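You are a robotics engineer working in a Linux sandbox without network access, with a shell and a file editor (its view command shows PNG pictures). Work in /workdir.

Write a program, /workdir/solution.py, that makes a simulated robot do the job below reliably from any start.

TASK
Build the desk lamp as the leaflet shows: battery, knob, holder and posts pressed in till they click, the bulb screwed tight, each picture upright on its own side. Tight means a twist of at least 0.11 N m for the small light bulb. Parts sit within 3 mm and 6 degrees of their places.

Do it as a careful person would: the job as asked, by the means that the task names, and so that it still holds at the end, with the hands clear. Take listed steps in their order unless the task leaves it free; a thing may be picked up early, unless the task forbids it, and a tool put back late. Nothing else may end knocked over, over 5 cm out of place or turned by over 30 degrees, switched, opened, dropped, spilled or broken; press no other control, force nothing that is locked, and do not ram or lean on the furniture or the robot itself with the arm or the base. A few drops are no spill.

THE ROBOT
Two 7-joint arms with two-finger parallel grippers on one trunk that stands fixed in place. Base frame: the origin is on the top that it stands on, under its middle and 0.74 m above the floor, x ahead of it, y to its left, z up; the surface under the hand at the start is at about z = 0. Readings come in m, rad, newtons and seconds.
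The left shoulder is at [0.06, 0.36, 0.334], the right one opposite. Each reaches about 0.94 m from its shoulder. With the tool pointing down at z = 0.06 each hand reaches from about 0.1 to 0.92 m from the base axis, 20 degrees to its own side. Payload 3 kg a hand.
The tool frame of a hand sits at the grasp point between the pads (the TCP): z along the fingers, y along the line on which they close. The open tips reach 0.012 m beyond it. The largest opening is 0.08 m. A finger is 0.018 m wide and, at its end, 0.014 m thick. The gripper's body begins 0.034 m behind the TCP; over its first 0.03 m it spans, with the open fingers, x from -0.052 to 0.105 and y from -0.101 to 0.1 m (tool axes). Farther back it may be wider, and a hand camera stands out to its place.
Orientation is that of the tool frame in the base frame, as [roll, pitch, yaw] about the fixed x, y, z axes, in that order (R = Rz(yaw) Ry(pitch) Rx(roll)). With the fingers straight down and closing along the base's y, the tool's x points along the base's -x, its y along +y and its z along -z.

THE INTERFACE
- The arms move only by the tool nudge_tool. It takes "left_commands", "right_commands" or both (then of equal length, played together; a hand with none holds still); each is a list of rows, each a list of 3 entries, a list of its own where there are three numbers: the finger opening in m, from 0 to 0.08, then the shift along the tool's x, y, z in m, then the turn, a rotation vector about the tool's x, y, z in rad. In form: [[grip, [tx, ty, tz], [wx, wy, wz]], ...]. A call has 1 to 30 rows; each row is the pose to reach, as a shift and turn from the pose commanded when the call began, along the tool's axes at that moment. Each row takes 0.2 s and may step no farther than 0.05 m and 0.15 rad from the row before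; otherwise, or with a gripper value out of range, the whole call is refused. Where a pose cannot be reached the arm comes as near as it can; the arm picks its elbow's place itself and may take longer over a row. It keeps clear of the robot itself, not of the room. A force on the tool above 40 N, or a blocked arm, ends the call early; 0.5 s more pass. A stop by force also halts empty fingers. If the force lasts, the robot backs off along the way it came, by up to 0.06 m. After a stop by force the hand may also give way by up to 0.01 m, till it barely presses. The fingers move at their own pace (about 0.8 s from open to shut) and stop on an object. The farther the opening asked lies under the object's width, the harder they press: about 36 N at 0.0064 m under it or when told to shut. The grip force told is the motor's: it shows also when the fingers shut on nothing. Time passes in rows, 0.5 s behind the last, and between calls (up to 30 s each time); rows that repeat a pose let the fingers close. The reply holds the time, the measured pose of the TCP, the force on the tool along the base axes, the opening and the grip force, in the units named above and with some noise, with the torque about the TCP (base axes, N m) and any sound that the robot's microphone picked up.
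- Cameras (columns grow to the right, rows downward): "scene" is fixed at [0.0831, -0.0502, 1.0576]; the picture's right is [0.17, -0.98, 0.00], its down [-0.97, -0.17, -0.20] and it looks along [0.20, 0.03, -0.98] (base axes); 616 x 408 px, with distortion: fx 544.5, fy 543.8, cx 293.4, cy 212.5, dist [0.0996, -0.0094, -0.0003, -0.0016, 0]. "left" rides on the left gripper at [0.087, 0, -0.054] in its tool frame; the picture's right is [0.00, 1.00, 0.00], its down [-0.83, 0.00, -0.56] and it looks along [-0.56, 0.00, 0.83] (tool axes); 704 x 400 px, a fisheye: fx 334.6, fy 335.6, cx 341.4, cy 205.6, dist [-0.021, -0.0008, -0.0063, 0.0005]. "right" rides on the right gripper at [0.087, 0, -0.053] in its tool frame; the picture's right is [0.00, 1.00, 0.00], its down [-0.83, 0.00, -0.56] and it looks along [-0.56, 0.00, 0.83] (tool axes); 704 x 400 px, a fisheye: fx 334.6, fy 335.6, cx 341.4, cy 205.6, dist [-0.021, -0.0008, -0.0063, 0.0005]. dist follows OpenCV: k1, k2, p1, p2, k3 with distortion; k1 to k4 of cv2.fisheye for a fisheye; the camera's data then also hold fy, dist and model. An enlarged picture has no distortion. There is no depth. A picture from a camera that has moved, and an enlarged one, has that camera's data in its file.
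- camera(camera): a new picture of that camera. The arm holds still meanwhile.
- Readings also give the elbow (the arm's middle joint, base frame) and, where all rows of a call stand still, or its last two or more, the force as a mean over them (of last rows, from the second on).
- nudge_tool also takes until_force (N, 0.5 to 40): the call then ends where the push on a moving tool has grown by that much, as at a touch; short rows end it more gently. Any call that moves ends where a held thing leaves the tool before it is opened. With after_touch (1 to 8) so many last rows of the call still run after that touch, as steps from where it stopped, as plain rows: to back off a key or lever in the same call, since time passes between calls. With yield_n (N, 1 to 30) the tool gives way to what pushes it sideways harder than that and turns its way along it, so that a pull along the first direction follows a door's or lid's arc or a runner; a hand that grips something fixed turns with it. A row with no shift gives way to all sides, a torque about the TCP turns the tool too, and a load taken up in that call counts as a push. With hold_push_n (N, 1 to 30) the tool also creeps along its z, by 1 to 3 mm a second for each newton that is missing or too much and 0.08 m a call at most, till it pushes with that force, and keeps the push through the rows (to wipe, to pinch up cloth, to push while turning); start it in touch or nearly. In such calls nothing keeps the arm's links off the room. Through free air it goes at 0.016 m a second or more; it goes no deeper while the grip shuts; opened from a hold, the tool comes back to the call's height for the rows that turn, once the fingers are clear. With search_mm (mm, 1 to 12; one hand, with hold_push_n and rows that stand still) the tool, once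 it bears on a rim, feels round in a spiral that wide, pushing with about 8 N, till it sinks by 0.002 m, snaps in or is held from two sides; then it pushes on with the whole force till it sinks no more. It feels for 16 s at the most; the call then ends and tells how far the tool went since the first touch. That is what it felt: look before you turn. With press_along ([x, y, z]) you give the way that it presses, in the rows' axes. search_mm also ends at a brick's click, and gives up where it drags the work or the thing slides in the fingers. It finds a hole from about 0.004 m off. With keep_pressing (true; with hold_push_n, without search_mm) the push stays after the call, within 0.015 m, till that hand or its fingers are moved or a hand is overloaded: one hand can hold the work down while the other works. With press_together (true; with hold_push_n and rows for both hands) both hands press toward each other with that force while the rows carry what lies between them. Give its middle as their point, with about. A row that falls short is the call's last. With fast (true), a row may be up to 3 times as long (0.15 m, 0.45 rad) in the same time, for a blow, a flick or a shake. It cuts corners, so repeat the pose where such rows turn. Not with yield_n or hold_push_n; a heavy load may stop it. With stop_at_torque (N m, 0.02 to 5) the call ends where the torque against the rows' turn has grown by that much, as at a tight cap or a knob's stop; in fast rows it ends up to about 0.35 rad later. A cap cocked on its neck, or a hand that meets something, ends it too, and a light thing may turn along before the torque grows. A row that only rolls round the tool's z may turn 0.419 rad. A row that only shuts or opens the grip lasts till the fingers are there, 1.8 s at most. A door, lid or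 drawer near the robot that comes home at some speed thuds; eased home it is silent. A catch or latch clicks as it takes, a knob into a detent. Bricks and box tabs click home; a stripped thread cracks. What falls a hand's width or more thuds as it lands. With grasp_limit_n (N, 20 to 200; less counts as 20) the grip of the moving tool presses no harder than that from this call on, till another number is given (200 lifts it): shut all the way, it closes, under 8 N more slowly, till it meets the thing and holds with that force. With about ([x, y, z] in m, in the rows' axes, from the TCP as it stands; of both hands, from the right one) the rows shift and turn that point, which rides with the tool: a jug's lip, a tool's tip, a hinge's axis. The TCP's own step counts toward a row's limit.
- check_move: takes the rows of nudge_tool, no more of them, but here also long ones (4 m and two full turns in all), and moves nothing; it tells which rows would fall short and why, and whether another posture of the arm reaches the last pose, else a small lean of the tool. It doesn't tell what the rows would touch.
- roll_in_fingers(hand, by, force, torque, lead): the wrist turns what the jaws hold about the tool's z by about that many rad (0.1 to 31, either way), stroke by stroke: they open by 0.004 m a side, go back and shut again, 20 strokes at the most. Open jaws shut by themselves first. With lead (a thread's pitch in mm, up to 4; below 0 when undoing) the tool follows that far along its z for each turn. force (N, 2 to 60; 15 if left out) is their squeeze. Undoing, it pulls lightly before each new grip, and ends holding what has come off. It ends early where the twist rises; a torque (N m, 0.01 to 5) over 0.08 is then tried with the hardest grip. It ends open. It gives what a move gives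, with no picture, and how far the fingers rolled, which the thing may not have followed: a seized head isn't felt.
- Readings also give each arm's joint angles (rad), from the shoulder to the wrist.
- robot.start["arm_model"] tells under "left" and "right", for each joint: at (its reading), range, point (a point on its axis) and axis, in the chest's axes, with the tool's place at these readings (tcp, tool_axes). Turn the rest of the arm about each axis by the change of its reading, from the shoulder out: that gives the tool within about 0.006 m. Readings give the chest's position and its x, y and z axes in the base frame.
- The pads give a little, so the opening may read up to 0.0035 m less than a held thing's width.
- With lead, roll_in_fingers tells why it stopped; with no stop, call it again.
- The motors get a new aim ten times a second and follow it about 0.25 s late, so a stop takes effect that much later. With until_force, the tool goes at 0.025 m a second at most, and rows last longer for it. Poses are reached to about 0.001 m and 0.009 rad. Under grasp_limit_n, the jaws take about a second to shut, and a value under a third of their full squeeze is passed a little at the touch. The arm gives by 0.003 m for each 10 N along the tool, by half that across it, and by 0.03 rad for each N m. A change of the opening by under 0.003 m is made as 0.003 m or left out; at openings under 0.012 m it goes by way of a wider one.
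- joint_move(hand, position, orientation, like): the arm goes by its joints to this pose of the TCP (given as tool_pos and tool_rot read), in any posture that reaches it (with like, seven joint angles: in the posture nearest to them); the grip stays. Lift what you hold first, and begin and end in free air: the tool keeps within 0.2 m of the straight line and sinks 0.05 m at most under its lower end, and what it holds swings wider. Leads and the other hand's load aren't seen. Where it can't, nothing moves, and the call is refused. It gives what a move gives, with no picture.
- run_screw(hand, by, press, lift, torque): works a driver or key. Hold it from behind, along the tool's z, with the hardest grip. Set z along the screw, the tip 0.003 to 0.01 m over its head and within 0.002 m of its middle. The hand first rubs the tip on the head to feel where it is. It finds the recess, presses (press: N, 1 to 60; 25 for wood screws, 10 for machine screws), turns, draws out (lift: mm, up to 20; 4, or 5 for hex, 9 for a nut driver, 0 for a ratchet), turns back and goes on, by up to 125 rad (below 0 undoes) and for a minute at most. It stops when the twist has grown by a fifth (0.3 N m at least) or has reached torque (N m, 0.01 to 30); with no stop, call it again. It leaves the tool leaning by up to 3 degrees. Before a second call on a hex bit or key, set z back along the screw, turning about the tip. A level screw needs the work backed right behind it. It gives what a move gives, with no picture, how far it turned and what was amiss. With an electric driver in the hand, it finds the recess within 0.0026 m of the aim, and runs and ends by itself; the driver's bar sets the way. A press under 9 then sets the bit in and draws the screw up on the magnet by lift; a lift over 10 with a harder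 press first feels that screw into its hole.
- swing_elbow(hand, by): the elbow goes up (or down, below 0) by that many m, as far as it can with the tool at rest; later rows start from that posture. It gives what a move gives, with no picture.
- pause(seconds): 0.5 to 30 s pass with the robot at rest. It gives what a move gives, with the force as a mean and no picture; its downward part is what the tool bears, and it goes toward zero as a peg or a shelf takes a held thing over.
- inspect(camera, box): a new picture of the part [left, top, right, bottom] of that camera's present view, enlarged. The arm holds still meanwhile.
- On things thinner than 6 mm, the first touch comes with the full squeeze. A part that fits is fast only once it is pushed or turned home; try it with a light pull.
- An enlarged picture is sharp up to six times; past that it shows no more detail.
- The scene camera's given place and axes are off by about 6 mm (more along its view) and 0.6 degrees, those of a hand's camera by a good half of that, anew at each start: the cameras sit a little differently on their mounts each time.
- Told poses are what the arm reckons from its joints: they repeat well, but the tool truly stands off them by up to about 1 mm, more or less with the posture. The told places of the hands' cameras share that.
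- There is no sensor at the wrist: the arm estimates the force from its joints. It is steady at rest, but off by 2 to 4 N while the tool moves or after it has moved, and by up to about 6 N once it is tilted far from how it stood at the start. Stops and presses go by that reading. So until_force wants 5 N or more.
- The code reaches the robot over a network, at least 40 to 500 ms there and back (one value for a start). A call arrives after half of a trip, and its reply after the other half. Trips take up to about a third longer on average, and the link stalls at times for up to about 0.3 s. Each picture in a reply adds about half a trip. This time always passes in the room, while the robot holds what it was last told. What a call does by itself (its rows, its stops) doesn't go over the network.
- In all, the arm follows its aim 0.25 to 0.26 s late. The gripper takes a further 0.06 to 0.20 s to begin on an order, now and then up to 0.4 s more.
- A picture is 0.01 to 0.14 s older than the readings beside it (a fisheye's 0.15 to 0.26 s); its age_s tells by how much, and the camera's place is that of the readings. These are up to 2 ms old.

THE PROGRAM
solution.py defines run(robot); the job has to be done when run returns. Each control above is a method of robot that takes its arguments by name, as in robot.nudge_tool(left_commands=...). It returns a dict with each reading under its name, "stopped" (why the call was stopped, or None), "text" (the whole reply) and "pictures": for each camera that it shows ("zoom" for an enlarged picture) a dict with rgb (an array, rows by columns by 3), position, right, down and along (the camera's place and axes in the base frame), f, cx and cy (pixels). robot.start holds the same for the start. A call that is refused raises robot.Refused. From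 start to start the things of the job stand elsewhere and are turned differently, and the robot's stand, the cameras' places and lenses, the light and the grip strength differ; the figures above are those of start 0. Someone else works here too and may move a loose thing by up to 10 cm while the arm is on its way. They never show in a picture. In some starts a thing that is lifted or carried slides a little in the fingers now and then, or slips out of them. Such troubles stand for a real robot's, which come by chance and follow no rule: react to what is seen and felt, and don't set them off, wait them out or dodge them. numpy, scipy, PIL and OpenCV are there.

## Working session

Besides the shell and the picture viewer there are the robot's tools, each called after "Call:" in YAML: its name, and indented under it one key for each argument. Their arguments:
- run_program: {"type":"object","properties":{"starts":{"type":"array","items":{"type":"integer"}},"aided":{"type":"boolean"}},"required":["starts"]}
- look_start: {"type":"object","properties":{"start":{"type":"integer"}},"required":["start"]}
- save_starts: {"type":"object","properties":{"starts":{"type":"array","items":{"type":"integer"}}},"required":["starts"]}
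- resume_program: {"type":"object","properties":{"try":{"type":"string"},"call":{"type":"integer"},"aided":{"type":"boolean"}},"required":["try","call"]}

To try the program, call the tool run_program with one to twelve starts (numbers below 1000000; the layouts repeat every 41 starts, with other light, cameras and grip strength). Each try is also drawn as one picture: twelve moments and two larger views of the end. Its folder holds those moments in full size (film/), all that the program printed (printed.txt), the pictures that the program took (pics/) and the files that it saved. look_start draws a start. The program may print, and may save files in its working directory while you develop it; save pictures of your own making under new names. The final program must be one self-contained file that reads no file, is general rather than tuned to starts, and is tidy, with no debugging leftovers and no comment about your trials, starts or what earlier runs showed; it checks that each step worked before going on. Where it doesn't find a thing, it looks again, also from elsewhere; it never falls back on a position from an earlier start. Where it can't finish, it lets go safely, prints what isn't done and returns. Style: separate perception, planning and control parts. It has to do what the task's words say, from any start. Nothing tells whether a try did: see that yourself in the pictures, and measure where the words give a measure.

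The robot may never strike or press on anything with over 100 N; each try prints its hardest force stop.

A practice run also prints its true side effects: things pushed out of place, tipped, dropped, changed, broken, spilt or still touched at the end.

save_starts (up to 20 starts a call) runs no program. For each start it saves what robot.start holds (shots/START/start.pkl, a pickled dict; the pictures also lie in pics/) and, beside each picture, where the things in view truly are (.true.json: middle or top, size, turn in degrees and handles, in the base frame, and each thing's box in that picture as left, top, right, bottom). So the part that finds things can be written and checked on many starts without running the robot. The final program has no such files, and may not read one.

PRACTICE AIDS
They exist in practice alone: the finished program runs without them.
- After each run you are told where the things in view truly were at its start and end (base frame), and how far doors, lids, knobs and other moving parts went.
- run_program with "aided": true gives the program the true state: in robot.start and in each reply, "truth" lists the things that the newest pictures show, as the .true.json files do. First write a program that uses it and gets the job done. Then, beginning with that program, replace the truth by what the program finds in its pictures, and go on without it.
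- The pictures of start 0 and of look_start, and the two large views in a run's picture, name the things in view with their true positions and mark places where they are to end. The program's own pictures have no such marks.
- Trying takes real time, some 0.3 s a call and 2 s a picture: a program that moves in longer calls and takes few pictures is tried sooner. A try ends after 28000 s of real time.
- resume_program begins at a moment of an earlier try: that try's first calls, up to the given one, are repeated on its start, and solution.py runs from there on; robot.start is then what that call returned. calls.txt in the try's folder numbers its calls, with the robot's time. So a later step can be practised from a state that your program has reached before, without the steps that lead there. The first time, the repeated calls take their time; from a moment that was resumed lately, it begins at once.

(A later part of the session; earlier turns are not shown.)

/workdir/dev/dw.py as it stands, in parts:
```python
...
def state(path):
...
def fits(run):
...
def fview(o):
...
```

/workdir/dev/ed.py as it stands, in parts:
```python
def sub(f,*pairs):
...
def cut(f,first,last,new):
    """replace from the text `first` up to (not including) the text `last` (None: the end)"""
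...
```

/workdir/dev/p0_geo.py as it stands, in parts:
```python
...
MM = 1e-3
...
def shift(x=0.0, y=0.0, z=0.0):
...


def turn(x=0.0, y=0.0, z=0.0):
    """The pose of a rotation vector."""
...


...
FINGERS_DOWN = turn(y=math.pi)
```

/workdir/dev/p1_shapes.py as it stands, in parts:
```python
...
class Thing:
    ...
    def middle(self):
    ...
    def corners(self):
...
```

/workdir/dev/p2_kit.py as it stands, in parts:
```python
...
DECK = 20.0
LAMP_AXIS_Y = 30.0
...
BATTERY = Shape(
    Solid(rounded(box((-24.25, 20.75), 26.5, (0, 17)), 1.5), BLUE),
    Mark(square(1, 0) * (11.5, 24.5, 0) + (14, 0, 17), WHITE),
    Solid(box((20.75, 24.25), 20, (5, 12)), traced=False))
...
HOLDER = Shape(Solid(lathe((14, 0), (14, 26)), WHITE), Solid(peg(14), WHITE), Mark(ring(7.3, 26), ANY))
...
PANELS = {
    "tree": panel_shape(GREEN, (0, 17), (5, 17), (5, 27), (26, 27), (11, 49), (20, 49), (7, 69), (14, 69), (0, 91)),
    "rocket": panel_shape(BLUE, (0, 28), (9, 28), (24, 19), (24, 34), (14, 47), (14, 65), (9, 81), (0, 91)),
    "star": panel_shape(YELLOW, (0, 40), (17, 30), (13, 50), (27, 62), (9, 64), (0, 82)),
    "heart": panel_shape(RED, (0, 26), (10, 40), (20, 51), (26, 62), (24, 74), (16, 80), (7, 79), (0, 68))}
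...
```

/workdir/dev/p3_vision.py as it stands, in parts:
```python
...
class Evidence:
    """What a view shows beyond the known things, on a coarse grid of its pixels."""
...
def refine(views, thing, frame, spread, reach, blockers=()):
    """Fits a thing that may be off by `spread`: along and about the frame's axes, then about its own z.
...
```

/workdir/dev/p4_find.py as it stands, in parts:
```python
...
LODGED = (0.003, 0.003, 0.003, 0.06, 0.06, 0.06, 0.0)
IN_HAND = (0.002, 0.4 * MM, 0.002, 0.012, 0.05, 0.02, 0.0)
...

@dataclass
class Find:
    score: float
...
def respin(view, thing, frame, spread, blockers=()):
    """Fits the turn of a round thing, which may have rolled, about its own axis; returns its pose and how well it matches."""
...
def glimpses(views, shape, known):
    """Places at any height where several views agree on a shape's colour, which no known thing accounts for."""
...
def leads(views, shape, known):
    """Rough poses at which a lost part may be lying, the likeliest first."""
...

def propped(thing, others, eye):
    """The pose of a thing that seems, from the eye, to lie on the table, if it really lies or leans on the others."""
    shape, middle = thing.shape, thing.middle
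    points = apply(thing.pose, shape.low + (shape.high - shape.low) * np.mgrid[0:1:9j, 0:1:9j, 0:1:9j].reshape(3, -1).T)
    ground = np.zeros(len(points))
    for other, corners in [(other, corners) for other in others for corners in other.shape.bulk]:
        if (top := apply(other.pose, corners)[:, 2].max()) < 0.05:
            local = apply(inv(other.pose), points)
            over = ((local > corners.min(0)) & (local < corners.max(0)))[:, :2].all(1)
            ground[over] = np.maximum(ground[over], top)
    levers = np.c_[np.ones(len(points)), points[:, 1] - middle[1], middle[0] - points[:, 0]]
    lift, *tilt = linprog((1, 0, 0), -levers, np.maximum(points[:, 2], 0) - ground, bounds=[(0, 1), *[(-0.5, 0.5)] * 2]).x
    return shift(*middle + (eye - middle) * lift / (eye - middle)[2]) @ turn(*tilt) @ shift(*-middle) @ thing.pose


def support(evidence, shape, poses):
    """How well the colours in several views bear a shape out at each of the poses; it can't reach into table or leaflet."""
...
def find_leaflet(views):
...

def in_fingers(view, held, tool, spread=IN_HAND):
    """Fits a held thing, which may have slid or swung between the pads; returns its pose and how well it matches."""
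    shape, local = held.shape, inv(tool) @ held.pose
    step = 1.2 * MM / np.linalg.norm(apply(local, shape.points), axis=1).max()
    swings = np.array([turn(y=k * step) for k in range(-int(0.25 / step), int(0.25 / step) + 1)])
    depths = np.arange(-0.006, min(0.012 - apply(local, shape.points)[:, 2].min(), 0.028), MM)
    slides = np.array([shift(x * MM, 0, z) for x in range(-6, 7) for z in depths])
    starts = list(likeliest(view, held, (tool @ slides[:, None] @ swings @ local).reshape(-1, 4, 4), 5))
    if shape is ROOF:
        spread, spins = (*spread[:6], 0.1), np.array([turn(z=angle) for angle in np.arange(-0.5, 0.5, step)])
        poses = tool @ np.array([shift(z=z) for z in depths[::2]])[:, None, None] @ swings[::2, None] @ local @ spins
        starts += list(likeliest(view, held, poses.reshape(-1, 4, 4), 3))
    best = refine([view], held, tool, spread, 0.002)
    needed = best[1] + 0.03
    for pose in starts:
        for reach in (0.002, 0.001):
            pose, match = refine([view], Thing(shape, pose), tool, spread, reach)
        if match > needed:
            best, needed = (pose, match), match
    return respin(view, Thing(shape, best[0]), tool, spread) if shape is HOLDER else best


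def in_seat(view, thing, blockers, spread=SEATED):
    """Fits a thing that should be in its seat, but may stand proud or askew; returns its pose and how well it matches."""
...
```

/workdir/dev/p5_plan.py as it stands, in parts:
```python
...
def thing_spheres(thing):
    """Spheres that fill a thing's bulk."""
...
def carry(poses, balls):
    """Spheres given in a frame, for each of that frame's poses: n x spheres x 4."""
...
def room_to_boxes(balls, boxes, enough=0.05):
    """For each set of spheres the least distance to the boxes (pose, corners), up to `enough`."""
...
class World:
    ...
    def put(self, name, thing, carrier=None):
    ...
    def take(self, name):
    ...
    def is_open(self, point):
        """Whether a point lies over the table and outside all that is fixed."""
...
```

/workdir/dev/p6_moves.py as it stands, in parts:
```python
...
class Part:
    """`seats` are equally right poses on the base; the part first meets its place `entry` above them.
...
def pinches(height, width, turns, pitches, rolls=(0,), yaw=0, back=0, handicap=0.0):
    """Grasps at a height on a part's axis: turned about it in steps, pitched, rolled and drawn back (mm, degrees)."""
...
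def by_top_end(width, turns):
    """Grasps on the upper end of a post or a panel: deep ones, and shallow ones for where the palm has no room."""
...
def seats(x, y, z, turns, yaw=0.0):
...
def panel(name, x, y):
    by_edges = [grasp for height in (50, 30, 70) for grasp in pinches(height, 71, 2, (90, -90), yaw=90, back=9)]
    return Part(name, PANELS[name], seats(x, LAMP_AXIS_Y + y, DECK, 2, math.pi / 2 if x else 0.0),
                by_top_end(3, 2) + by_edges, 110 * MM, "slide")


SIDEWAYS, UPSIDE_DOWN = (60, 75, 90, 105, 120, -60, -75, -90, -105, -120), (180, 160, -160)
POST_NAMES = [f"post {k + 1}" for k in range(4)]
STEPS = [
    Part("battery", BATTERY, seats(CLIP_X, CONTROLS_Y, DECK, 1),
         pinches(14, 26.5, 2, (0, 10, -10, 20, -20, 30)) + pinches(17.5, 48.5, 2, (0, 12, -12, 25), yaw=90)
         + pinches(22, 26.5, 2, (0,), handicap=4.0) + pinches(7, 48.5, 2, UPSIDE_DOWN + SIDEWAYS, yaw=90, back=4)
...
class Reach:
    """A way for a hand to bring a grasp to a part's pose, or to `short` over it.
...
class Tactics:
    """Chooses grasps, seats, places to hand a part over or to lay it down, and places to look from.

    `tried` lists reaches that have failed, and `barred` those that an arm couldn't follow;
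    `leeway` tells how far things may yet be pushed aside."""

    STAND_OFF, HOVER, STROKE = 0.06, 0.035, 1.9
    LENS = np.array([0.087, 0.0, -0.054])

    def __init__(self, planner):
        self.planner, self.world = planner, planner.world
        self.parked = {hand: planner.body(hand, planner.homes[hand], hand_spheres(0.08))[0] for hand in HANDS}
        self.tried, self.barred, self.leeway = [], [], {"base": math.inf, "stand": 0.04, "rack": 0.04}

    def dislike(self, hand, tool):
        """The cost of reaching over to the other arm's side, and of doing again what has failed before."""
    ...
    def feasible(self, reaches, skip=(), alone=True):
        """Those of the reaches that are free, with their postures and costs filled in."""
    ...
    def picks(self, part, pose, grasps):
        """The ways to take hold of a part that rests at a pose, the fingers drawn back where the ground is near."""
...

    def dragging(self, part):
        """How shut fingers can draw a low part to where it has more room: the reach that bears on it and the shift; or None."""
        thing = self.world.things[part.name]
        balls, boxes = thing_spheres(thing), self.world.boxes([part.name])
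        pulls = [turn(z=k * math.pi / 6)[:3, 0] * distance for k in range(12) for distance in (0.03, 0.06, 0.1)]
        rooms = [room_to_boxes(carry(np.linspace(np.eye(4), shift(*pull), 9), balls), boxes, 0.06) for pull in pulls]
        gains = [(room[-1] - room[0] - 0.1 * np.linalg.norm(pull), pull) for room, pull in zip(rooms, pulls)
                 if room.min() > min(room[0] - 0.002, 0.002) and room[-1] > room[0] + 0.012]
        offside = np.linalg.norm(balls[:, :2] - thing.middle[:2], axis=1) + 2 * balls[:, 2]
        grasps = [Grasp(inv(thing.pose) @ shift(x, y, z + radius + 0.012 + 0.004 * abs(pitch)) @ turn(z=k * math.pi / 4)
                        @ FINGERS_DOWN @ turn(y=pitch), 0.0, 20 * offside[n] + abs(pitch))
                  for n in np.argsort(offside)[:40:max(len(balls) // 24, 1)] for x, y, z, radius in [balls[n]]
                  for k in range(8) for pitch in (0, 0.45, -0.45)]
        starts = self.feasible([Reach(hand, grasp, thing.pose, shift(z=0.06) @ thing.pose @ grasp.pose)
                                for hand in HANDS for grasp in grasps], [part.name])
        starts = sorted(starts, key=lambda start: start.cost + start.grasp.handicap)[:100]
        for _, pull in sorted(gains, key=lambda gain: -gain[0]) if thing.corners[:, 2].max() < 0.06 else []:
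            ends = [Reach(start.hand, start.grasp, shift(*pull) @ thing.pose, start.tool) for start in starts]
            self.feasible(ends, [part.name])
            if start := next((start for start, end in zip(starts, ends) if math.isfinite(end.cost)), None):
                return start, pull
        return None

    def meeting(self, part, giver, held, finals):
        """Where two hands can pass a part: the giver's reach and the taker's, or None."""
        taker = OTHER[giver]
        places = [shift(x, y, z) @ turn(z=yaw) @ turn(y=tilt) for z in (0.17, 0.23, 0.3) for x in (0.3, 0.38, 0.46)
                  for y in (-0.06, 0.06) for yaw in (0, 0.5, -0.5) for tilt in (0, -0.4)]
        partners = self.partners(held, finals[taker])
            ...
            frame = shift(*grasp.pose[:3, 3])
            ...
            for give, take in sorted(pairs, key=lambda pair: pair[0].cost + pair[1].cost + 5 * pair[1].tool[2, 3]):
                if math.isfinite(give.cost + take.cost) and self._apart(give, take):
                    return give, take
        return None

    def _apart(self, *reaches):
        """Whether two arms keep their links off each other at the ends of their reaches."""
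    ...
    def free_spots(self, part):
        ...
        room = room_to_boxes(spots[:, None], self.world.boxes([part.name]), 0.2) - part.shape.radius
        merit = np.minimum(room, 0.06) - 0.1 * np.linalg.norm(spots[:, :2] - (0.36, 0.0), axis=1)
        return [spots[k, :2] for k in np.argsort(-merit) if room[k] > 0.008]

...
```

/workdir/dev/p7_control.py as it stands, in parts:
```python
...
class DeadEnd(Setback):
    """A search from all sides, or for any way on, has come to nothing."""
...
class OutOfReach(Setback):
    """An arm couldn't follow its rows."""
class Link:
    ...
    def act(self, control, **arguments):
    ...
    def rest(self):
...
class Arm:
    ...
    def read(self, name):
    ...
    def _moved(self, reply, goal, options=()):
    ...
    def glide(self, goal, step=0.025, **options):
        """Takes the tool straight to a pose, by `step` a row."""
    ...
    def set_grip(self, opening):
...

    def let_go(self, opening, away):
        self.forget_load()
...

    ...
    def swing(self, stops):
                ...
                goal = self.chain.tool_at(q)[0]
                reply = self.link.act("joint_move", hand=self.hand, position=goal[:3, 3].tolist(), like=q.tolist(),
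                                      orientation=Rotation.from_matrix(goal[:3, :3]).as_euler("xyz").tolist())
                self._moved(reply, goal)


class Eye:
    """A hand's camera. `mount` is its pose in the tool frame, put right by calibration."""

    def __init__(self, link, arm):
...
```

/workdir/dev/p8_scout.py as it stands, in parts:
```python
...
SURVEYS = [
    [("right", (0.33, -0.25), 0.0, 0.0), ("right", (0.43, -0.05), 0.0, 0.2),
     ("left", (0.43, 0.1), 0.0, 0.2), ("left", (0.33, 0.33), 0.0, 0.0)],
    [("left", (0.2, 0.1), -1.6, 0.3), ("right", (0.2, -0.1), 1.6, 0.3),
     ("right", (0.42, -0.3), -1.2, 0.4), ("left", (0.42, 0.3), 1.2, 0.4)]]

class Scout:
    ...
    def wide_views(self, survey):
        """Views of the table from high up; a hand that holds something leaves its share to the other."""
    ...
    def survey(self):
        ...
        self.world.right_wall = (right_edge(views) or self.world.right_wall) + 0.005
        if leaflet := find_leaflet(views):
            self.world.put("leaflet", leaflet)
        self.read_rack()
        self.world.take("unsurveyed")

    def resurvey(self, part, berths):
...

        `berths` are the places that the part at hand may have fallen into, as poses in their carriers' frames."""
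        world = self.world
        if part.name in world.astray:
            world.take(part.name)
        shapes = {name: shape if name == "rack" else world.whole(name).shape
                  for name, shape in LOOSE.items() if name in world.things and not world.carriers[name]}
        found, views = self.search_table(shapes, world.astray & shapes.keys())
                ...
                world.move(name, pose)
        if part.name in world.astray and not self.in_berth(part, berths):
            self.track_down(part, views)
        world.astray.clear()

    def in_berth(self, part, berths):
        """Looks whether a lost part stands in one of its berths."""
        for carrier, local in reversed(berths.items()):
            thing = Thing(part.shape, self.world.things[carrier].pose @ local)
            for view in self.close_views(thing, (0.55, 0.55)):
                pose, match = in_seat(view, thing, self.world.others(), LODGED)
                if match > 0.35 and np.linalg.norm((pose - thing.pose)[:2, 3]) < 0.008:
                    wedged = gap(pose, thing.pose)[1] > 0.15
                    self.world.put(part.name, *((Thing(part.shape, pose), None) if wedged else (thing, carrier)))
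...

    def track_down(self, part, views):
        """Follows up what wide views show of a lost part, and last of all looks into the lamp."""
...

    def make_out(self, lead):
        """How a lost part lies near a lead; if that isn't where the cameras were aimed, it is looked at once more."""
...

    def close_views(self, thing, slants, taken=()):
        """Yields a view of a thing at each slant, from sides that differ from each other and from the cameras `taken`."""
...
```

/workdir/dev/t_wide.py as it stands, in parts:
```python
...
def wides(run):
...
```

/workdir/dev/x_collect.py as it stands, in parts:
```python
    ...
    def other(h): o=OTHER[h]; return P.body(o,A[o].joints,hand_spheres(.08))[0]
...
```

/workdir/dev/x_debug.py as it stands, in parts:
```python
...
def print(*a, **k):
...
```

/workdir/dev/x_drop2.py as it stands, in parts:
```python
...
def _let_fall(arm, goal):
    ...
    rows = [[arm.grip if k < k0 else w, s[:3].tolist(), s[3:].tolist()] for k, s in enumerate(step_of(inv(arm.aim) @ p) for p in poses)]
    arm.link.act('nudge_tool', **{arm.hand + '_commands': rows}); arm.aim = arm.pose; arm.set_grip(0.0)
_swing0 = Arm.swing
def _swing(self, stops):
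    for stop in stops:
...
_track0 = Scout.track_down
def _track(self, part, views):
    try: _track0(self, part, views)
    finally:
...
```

```bash
cd /workdir/dev; cat > /tmp/e4.py <<'EOF'
from ed import *
sub('p4_find.py',
('''def propped(thing, others, eye):''','''def clues(views, shape, known, guesses):
    """Where to look closer for a lost part, the most promising first: where its outline and its colour agree."""
    def near(thing, others):
        return any(np.linalg.norm((thing.middle - other.middle)[:2]) < 0.04 for other in others)

    lying, seen = leads(views, shape, known)[:3], glimpses(views, shape, known)[:2]
    things = [thing for thing in lying if near(thing, seen)] + seen[:1] + lying[:1] + guesses + lying[1:] + seen[1:]
    return [thing for k, thing in enumerate(things) if not near(thing, things[:k])]


def propped(thing, others, eye):'''),
('''def in_fingers(view, held, tool, spread=IN_HAND):''','''def marks_shown(view, thing, blockers=()):
    """From -1 to 1, how well a view bears out the marks on a thing; 0 where they can't be seen."""
    return Evidence(view, blockers).support(thing.shape, thing.pose[None])[1][0]


def in_fingers(view, held, tool, spread=IN_HAND):'''),
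('''    return respin(view, Thing(shape, best[0]), tool, spread) if shape is HOLDER else best
''','''    if shape is BATTERY:
        turned = Thing(shape, best[0] @ shift(x=-3.5 * MM) @ turn(z=math.pi))
        if marks_shown(view, Thing(shape, best[0])) < 0 and marks_shown(view, turned) > 0.4:
            return refine([view], turned, tool, spread, 0.002)
    return respin(view, Thing(shape, best[0]), tool, spread) if shape is HOLDER else best
'''))
sub('p6_moves.py',
('''    by_edges = [grasp for height in (50, 30, 70) for grasp in pinches(height, 71, 2, (90, -90), yaw=90, back=9)]
    return Part(name, PANELS[name], seats(x, LAMP_AXIS_Y + y, DECK, 2, math.pi / 2 if x else 0.0),
                by_top_end(3, 2) + by_edges, 110 * MM, "slide")


SIDEWAYS, UPSIDE_DOWN = (60, 75, 90, 105, 120, -60, -75, -90, -105, -120), (180, 160, -160)
''','''    """A panel is seated by its top end; after a fall it may be taken by its edges, or by its faces from a side or below."""
    grasps = by_top_end(3, 2) + pinches(17, 3, 2, UPSIDE_DOWN)
    for height in (50, 30, 70):
        grasps += pinches(height, 71, 2, (90, -90), yaw=90, back=9) + pinches(height, 3, 2, (90, -90), back=22)
        grasps += pinches(height, 71, 2, SIDEWAYS, yaw=90, back=3, handicap=1.0)
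    return Part(name, PANELS[name], seats(x, LAMP_AXIS_Y + y, DECK, 2, math.pi / 2 if x else 0.0), grasps, 110 * MM, "slide")


'''),
('''@dataclass
class Grasp:''','''SIDEWAYS, UPSIDE_DOWN = (60, 75, 90, 105, 120, -60, -75, -90, -105, -120), (180, 160, -160)


@dataclass
class Grasp:'''),
('''                if math.isfinite(give.cost + take.cost) and self._apart(give, take):
                    return give, take
        return None
''','''                if math.isfinite(give.cost + take.cost) and self._apart(give, take) and self._load_room(part, give) > 0.025:
                    return give, take
        return None

    def _load_room(self, part, reach):
        """The least room round a held part on the straight stretch of a reach."""
        poses = np.linspace(reach.before, reach.tool, 4) @ inv(reach.grasp.pose)
        return room_to_boxes(carry(poses, thing_spheres(Thing(part.shape, np.eye(4)))), self.world.boxes([part.name])).min()
'''))
cut('p6_moves.py','    def dragging(self, part):','    def meeting(','''    def pulls(self, part):
        """Free shifts along the table that give a loose part more room, the best first: those after which it can be picked."""
        thing, merits = self.world.things[part.name], []
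        balls, boxes = thing_spheres(thing), self.world.boxes([part.name])
        for pull in [turn(z=k * math.pi / 6)[:3, 0] * distance for k in range(12) for distance in (0.03, 0.06, 0.1)]:
            room = room_to_boxes(carry(np.linspace(np.eye(4), shift(*pull), 9), balls), boxes, 0.06)
            inward = np.linalg.norm(thing.middle[:2] - self.MIDDLE) - np.linalg.norm((thing.middle + pull)[:2] - self.MIDDLE)
            if room.min() > min(room[0] - 0.002, 0.002):
                pickable = bool(self.picks(part, shift(*pull) @ thing.pose, part.grasps))
                merits.append((pickable + room[-1] - room[0] + 0.5 * inward - 0.1 * np.linalg.norm(pull), pull))
        return [pull for merit, pull in sorted(merits, key=lambda pair: -pair[0]) if merit > 0.005]

    def dragging(self, part):
        """How shut fingers can draw a low part to a better place: the reach that bears on it and the shift; or None."""
        thing = self.world.things[part.name]
        balls = thing_spheres(thing)
        offside = np.linalg.norm(balls[:, :2] - thing.middle[:2], axis=1) + 2 * balls[:, 2]
        grasps = [Grasp(inv(thing.pose) @ shift(x, y, z + radius + 0.012 + 0.004 * abs(pitch)) @ turn(z=k * math.pi / 4)
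                        @ FINGERS_DOWN @ turn(y=pitch), 0.0, 20 * offside[n] + abs(pitch))
                  for n in np.argsort(offside)[:40:max(len(balls) // 24, 1)] for x, y, z, radius in [balls[n]]
                  for k in range(8) for pitch in (0, 0.45, -0.45)]
        starts = self.feasible([Reach(hand, grasp, thing.pose, shift(z=0.06) @ thing.pose @ grasp.pose)
                                for hand in HANDS for grasp in grasps], [part.name])
        starts = sorted(starts, key=lambda start: start.cost + start.grasp.handicap)[:100]
        for pull in self.pulls(part) if starts and thing.corners[:, 2].max() < 0.06 else []:
            ends = [Reach(start.hand, start.grasp, shift(*pull) @ thing.pose, start.tool) for start in starts]
            self.feasible(ends, [part.name])
            if start := next((start for start, end in zip(starts, ends) if math.isfinite(end.cost)), None):
                return start, pull
        return None

''')
sub('p6_moves.py',("    LENS = np.array([0.087, 0.0, -0.054])","    LENS, MIDDLE = np.array([0.087, 0.0, -0.054]), (0.36, 0.0)"),
("spots[:, :2] - (0.36, 0.0)","spots[:, :2] - self.MIDDLE"))
sub('p7_control.py',
('''                reply = self.link.act("joint_move", hand=self.hand, position=goal[:3, 3].tolist(), like=q.tolist(),
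                                      orientation=Rotation.from_matrix(goal[:3, :3]).as_euler("xyz").tolist())
                self._moved(reply, goal)
''','''                try:
                    reply = self.link.act("joint_move", hand=self.hand, position=goal[:3, 3].tolist(), like=q.tolist(),
                                          orientation=Rotation.from_matrix(goal[:3, :3]).as_euler("xyz").tolist())
                except Setback as refusal:
                    self.glide(shift(z=0.03) @ self.aim @ shift(z=-0.02), until_force=10.0)
                    raise OutOfReach(str(refusal)) from refusal
                self._moved(reply, goal)
'''),
('''    def let_go(self, opening, away):''','''    def shut(self):
        """Shuts the fingers on something; once more if they wedge, so that the robot stops them and gives way."""
        for _ in range(2):
            with suppress(Setback):
                self.set_grip(0.0)
                break
        self.link.rest()

    def let_go(self, opening, away):'''))
sub('p9_build.py',('''        arm.set_grip(0.0)
        arm.link.rest()
        if not max(''','''        arm.shut()
        if not max('''))
sub('p8_scout.py',
('''     ("right", (0.42, -0.3), -1.2, 0.4), ("left", (0.42, 0.3), 1.2, 0.4)]]''',
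 '''     ("right", (0.42, -0.3), -1.2, 0.4), ("left", (0.42, 0.3), 1.2, 0.4), ("left", (0.35, 0.62), 0.0, 0.0)]]'''),
('''        world = self.world
        if part.name in world.astray:
            world.take(part.name)
''','''        world = self.world
        last_seen = [world.things[part.name]] if part.name in world.things else []
        if part.name in world.astray:
            world.take(part.name)
'''),
('''        if part.name in world.astray and not self.in_berth(part, berths):
            self.track_down(part, views)
''','''        if leaflet := find_leaflet(views):
            world.put("leaflet", leaflet)
        if part.name in world.astray and not self.in_berth(part, berths):
            self.track_down(part, views, last_seen)
'''),
('''        """Looks whether a lost part stands in one of its berths."""
        for carrier, local in reversed(berths.items()):
            thing = Thing(part.shape, self.world.things[carrier].pose @ local)
            for view in self.close_views(thing, (0.55, 0.55)):
                pose, match = in_seat(view, thing, self.world.others(), LODGED)
                if match > 0.35 and np.linalg.norm((pose - thing.pose)[:2, 3]) < 0.008:
''','''        """Looks whether a lost part stands in one of its berths; each is struck off as it is looked at."""
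        while berths:
            carrier, local = berths.popitem()
            thing, others = Thing(part.shape, self.world.things[carrier].pose @ local), self.world.others()
            for view in self.close_views(thing, (0.55, 0.55)):
                pose, match = in_seat(view, thing, others, LODGED)
                near = np.linalg.norm((pose - thing.pose)[:2, 3]) < 0.008
                if near and match > 0.35 and marks_shown(view, Thing(part.shape, pose), others) > -0.5:
'''))
cut('p8_scout.py','    def track_down(self, part, views):','    def make_out(','''    def track_down(self, part, views, guesses):
        """Follows up the guesses and what wide views show of a lost part, and last of all looks into the lamp."""
        best, lamp = Find(0.0, None), self.world.things["base"].pose @ shift(0, LAMP_AXIS_Y * MM, 0.06)
        for survey, more in (([], []), (SURVEYS[1], [Thing(part.shape, lamp @ shift(*-part.shape.middle))])):
            found = clues(self.wide_views(survey) or views, part.shape, self.world.others(), [] if survey else guesses)
            for lead in [lead for lead in found if self.world.is_open(lead.middle)][:4] + more:
                best = max(best, self.make_out(lead), key=lambda find: find.score)
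                if best.score > 0.55:
                    break
            if best.score > 0.35:
                return self.world.put(part.name, best.thing)
        raise DeadEnd(f"the {part.name} isn't to be found")

''')
EOF
PYTHONPATH=. python3 /tmp/e4.py; sed -i 's/def _track(self, part, views):/def _track(self, part, views, guesses):/; s/_track0(self, part, views)/_track0(self, part, views, guesses)/' x_drop2.py
cat > /tmp/t.py <<'EOF'
import sys
sys.argv=['x']; exec(open('/workdir/dev/t_wide.py').read().split("if __name__=='__main__' and args")[0])
for r in sorted(glob.glob('/workdir/runs/03[57]_*')):
    F=fits(r.split('/')[-1]); out=[]
    for n,o in F.items():
        if o['who'] in('gauge','taker') and o['shape']=='BATTERY':
            v=fview(o); out.append('%.1f/%.1f'%(marks_shown(v,Thing(BATTERY,o['pose'])),marks_shown(v,Thing(BATTERY,o['pose']@shift(x=-.0035)@turn(z=math.pi)))))
    print(r[-11:],' '.join(out))
for f,c in (('037_start42/lost_tree_1486',1425),('037_start42/lost_heart_2238',2095),('037_start45/lost_tree_1478',1344)):
    W,K=state('/workdir/runs/'+f+'.pkl'); views=[fview(o) for o in wides(f.split('/')[0]) if c-10<o['call']<c+25][:4]; S=PANELS[f.split('_')[2]]
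    t0=time.time(); print(f,len(views),[(t.middle*1e3).round().tolist() for t in clues(views,S,W.others(),[])],time.time()-t0, (find_leaflet(views).pose-W.things['leaflet'].pose)[:3,3]*1e3)
W,K=state('/workdir/runs/037_start47/lost_tree_1976.pkl'); print(W.things['leaflet'].pose[:3,3],find_leaflet([fview(o) for o in wides('037_start47') if 1825<o['call']<1850][:4]).pose[:3,3])
EOF
export OMP_NUM_THREADS=1; (python3 t_lost.py '037_start47/lost_star*' '037_start47/lost_heart_3[34]*' '037_start47/lost_rocket*' '037_start42/lost_[sr][to][ac]*' '037_start42/lost_tree_1395*' '037_start52/lost_heart*' > /tmp/l1.txt 2>&1 ) & python3 /tmp/t.py; wait; cat /tmp/l1.txt | sed 's/np.float64//g; s/| fin {[^}]*}//'
```

```text
035_start43 1.0/-0.7 1.0/-0.6
035_start46 1.0/-0.7 1.0/-0.9
035_start48 1.0/-0.8 1.0/-0.8
035_start49 1.0/-0.7 1.0/-0.9
035_start50 1.0/-0.8 1.0/-0.8
035_start51 1.0/-0.7 1.0/-0.7
035_start52 1.0/-0.7 1.0/-0.7
035_start53 1.0/-0.8 1.0/-0.8
035_start54 1.0/-0.7 1.0/-0.7
035_start56 1.0/-0.7 1.0/-0.7
035_start57 1.0/-0.6 1.0/-0.6
035_start59 1.0/-0.8 1.0/-0.7
037_start42 1.0/-0.7 1.0/-0.7
037_start44 0.0/0.0 0.0/0.0 -0.2/0.3 0.0/0.0 -0.8/1.0 0.0/0.0 0.0/0.0 0.0/0.0 0.0/0.0 0.0/0.0 0.0/0.0 -1.0/-1.0 -0.7/1.0 -0.8/1.0 -0.8/1.0 -0.7/1.0 -0.9/-0.8 -0.8/-0.8
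037_start45 1.0/-0.7 1.0/-0.7 1.0/-0.8
037_start47 1.0/-0.8 1.0/-0.8
037_start52 1.0/-0.8 1.0/-0.8
037_start55 0.0/0.0 0.0/0.0 1.0/-0.7 1.0/-0.8 1.0/-0.8
037_start42/lost_tree_1486 4 [[233.0, -108.0, 36.0], [238.0, 343.0, 36.0], [183.0, 346.0, 36.0]] 5.08724045753479 [-0.36 -0.07  0.18]
037_start42/lost_heart_2238 4 [[270.0, 222.0, 36.0], [264.0, -140.0, 2.0], [73.0, 150.0, 36.0], [573.0, 57.0, 63.0]] 9.147827625274658 [-0.16 -0.27  0.19]
037_start45/lost_tree_1478 4 [[482.0, 253.0, 36.0], [223.0, 246.0, 36.0], [216.0, 313.0, 36.0]] 5.439520597457886 [ 0.2  -0.41  0.01]
[0.52 0.14 0.01] [0.54 0.21 0.01]
037_start42/lost_rocket_1642.pkl mid [438.84 329.57  18.36] z [-0.68  0.71  0.2 ]  pick None 0s | snatch ('left', 0.072, (4.9)) 1s | drag ('left', array([  -0., -100.,    0.])) 3s
037_start42/lost_rocket_1721.pkl mid [441.34 327.34  17.58] z [-0.88  0.41  0.24]  pick ('left', (5.4), 1, 0.07100000000000001) 0s | snatch ('left', 0.072, (2.7)) 1s | drag ('left', array([  -0., -100.,    0.])) 4s
037_start42/lost_rocket_1807.pkl mid [ 227.03 -121.48    4.18] z [-0.81  0.58 -0.04]  pick ('left', (3.8), 1, 0.07100000000000001) 0s | snatch ('left', 0.072, (1.8)) 0s | drag ('left', array([15., 26.,  0.])) 5s
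037_start42/lost_star_1931.pkl mid [107.64 125.83   1.5 ] z [-1.   -0.07 -0.  ]  pick None 0s | snatch None 1s | drag ('right', array([-15.,  26.,   0.])) 2s
037_start42/lost_star_1985.pkl mid [ 79.81 175.24   1.5 ] z [-1.   -0.07  0.  ]  pick None 0s | snatch None 1s | drag ('right', array([ 15., -26.,   0.])) 2s
037_start42/lost_star_2040.pkl mid [ 55.28 161.97   1.5 ] z [-1.   -0.07  0.  ]  pick None 0s | snatch ('right', 0.072, (7.1)) 0s | drag None 3s
037_start42/lost_tree_1395.pkl mid [235.59 139.49  37.13] z [ 0.04 -0.98  0.21]  pick None 0s | snatch ('right', 0.072, (2.7)) 2s | drag None 1s
037_start47/lost_heart_3342.pkl mid [391.1  217.06  15.3 ] z [-0.25 -0.97  0.  ]  pick None 0s | snatch ('left', 0.072, (1.7)) 2s | drag None 2s
037_start47/lost_heart_3473.pkl mid [243.53  24.53  35.68] z [ 1.   -0.01  0.  ]  pick ('right', (3.3), 1, 0.003) 0s | snatch ('right', 0.072, (0.1)) 2s | drag None 2s
037_start47/lost_rocket_2364.pkl mid [429.71 446.87   1.5 ] z [ 0.13  0.99 -0.  ]  pick None 0s | snatch ('left', 0.072, (5.7)) 0s | drag ('left', array([ 30., -52.,   0.])) 2s
037_start47/lost_rocket_2431.pkl mid [421.09 432.35   1.5 ] z [ 0.03  1.   -0.  ]  pick None 0s | snatch ('left', 0.072, (5.7)) 0s | drag ('left', array([ 30., -52.,   0.])) 2s
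037_start47/lost_rocket_2498.pkl mid [415.08 441.46   1.5 ] z [0.02 1.   0.  ]  pick None 0s | snatch ('left', 0.072, (6.2)) 0s | drag ('left', array([ 30., -52.,   0.])) 3s
037_start47/lost_rocket_2563.pkl mid [497.39 489.05   1.5 ] z [ 0.02  1.   -0.  ]  pick ('left', (3.3), 1, 0.07100000000000001) 0s | snatch ('left', 0.072, (1.4)) 0s | drag ('left', array([-15., -26.,   0.])) 3s
037_start47/lost_star_2722.pkl mid [432.88 -39.36  46.52] z [-0.3   0.89  0.35]  pick None 0s | snatch ('left', 0.072, (3.0)) 1s | drag None 1s
037_start47/lost_star_2830.pkl mid [212.06  16.01  35.6 ] z [ 0.7  -0.71  0.  ]  pick ('left', (3.7), 1, 0.003) 0s | snatch ('left', 0.072, (0.8)) 2s | drag None 2s
037_start47/lost_star_2937.pkl mid [220.02  29.32  35.65] z [ 0.71 -0.71  0.  ]  pick ('right', (3.6), 1, 0.003) 0s | snatch ('right', 0.072, (0.5)) 2s | drag None 2s
037_start47/lost_star_3045.pkl mid [220.79  29.63  35.6 ] z [1.   0.01 0.  ]  pick ('right', (3.3), 1, 0.003) 0s | snatch ('right', 0.072, (0.4)) 2s | drag None 2s
037_start47/lost_star_3131.pkl mid [231.76  70.87   1.5 ] z [-1.    0.01  0.  ]  pick ('right', (3.3), 1, 0.07100000000000001) 0s | snatch ('right', 0.072, (1.4)) 0s | drag ('right', array([ 26., -15.,   0.])) 3s
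037_start47/lost_star_3202.pkl mid [315.33 121.02   1.5 ] z [-1.    0.01 -0.  ]  pick ('right', (4.2), 1, 0.07100000000000001) 0s | snatch ('right', 0.072, (1.8)) 0s | drag ('right', array([-50., -87.,   0.])) 2s
037_start52/lost_heart_1711.pkl mid [422.26 330.11  14.14] z [-0.11  0.99 -0.01]  pick None 0s | snatch ('left', 0.072, (4.9)) 1s | drag ('left', array([-87., -50.,   0.])) 2s
```

```bash
cd /workdir/dev && ls && wc -l p[0-9]_*.py x_debug.py && cat build.sh
```

```text
bak1
bak2
bak3
bak4
bak5
body.py
build.sh
cmp.py
dv.py
dw.py
ed.py
exlib.py
kin.py
leaf.py
log.sh
mont.py
old
p0_geo.py
p1_shapes.py
p2_kit.py
p3_vision.py
p4_find.py
p5_plan.py
p6_moves.py
p7_control.py
p8_scout.py
p9_build.py
refit.py
rel.py
resume.sh
t1.py
t_glimpse.py
t_lost.py
t_panel.py
t_plan.py
t_slide.py
t_study.py
t_wide.py
tr.py
tv.py
x_across.py
x_batt.py
x_collect.py
x_debug.py
x_drop.py
x_drop2.py
x_flag.py
x_probe.py
    72 p0_geo.py
   146 p1_shapes.py
    99 p2_kit.py
   322 p3_vision.py
   321 p4_find.py
   362 p5_plan.py
   434 p6_moves.py
   299 p7_control.py
   235 p8_scout.py
   459 p9_build.py
   114 x_debug.py
  2863 total
#!/bin/bash
# usage: build.sh extra-files...
cd /workdir/dev; cat p[0-9]_*.py "$@" > ../solution.py; python3 -m py_compile ../solution.py
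```

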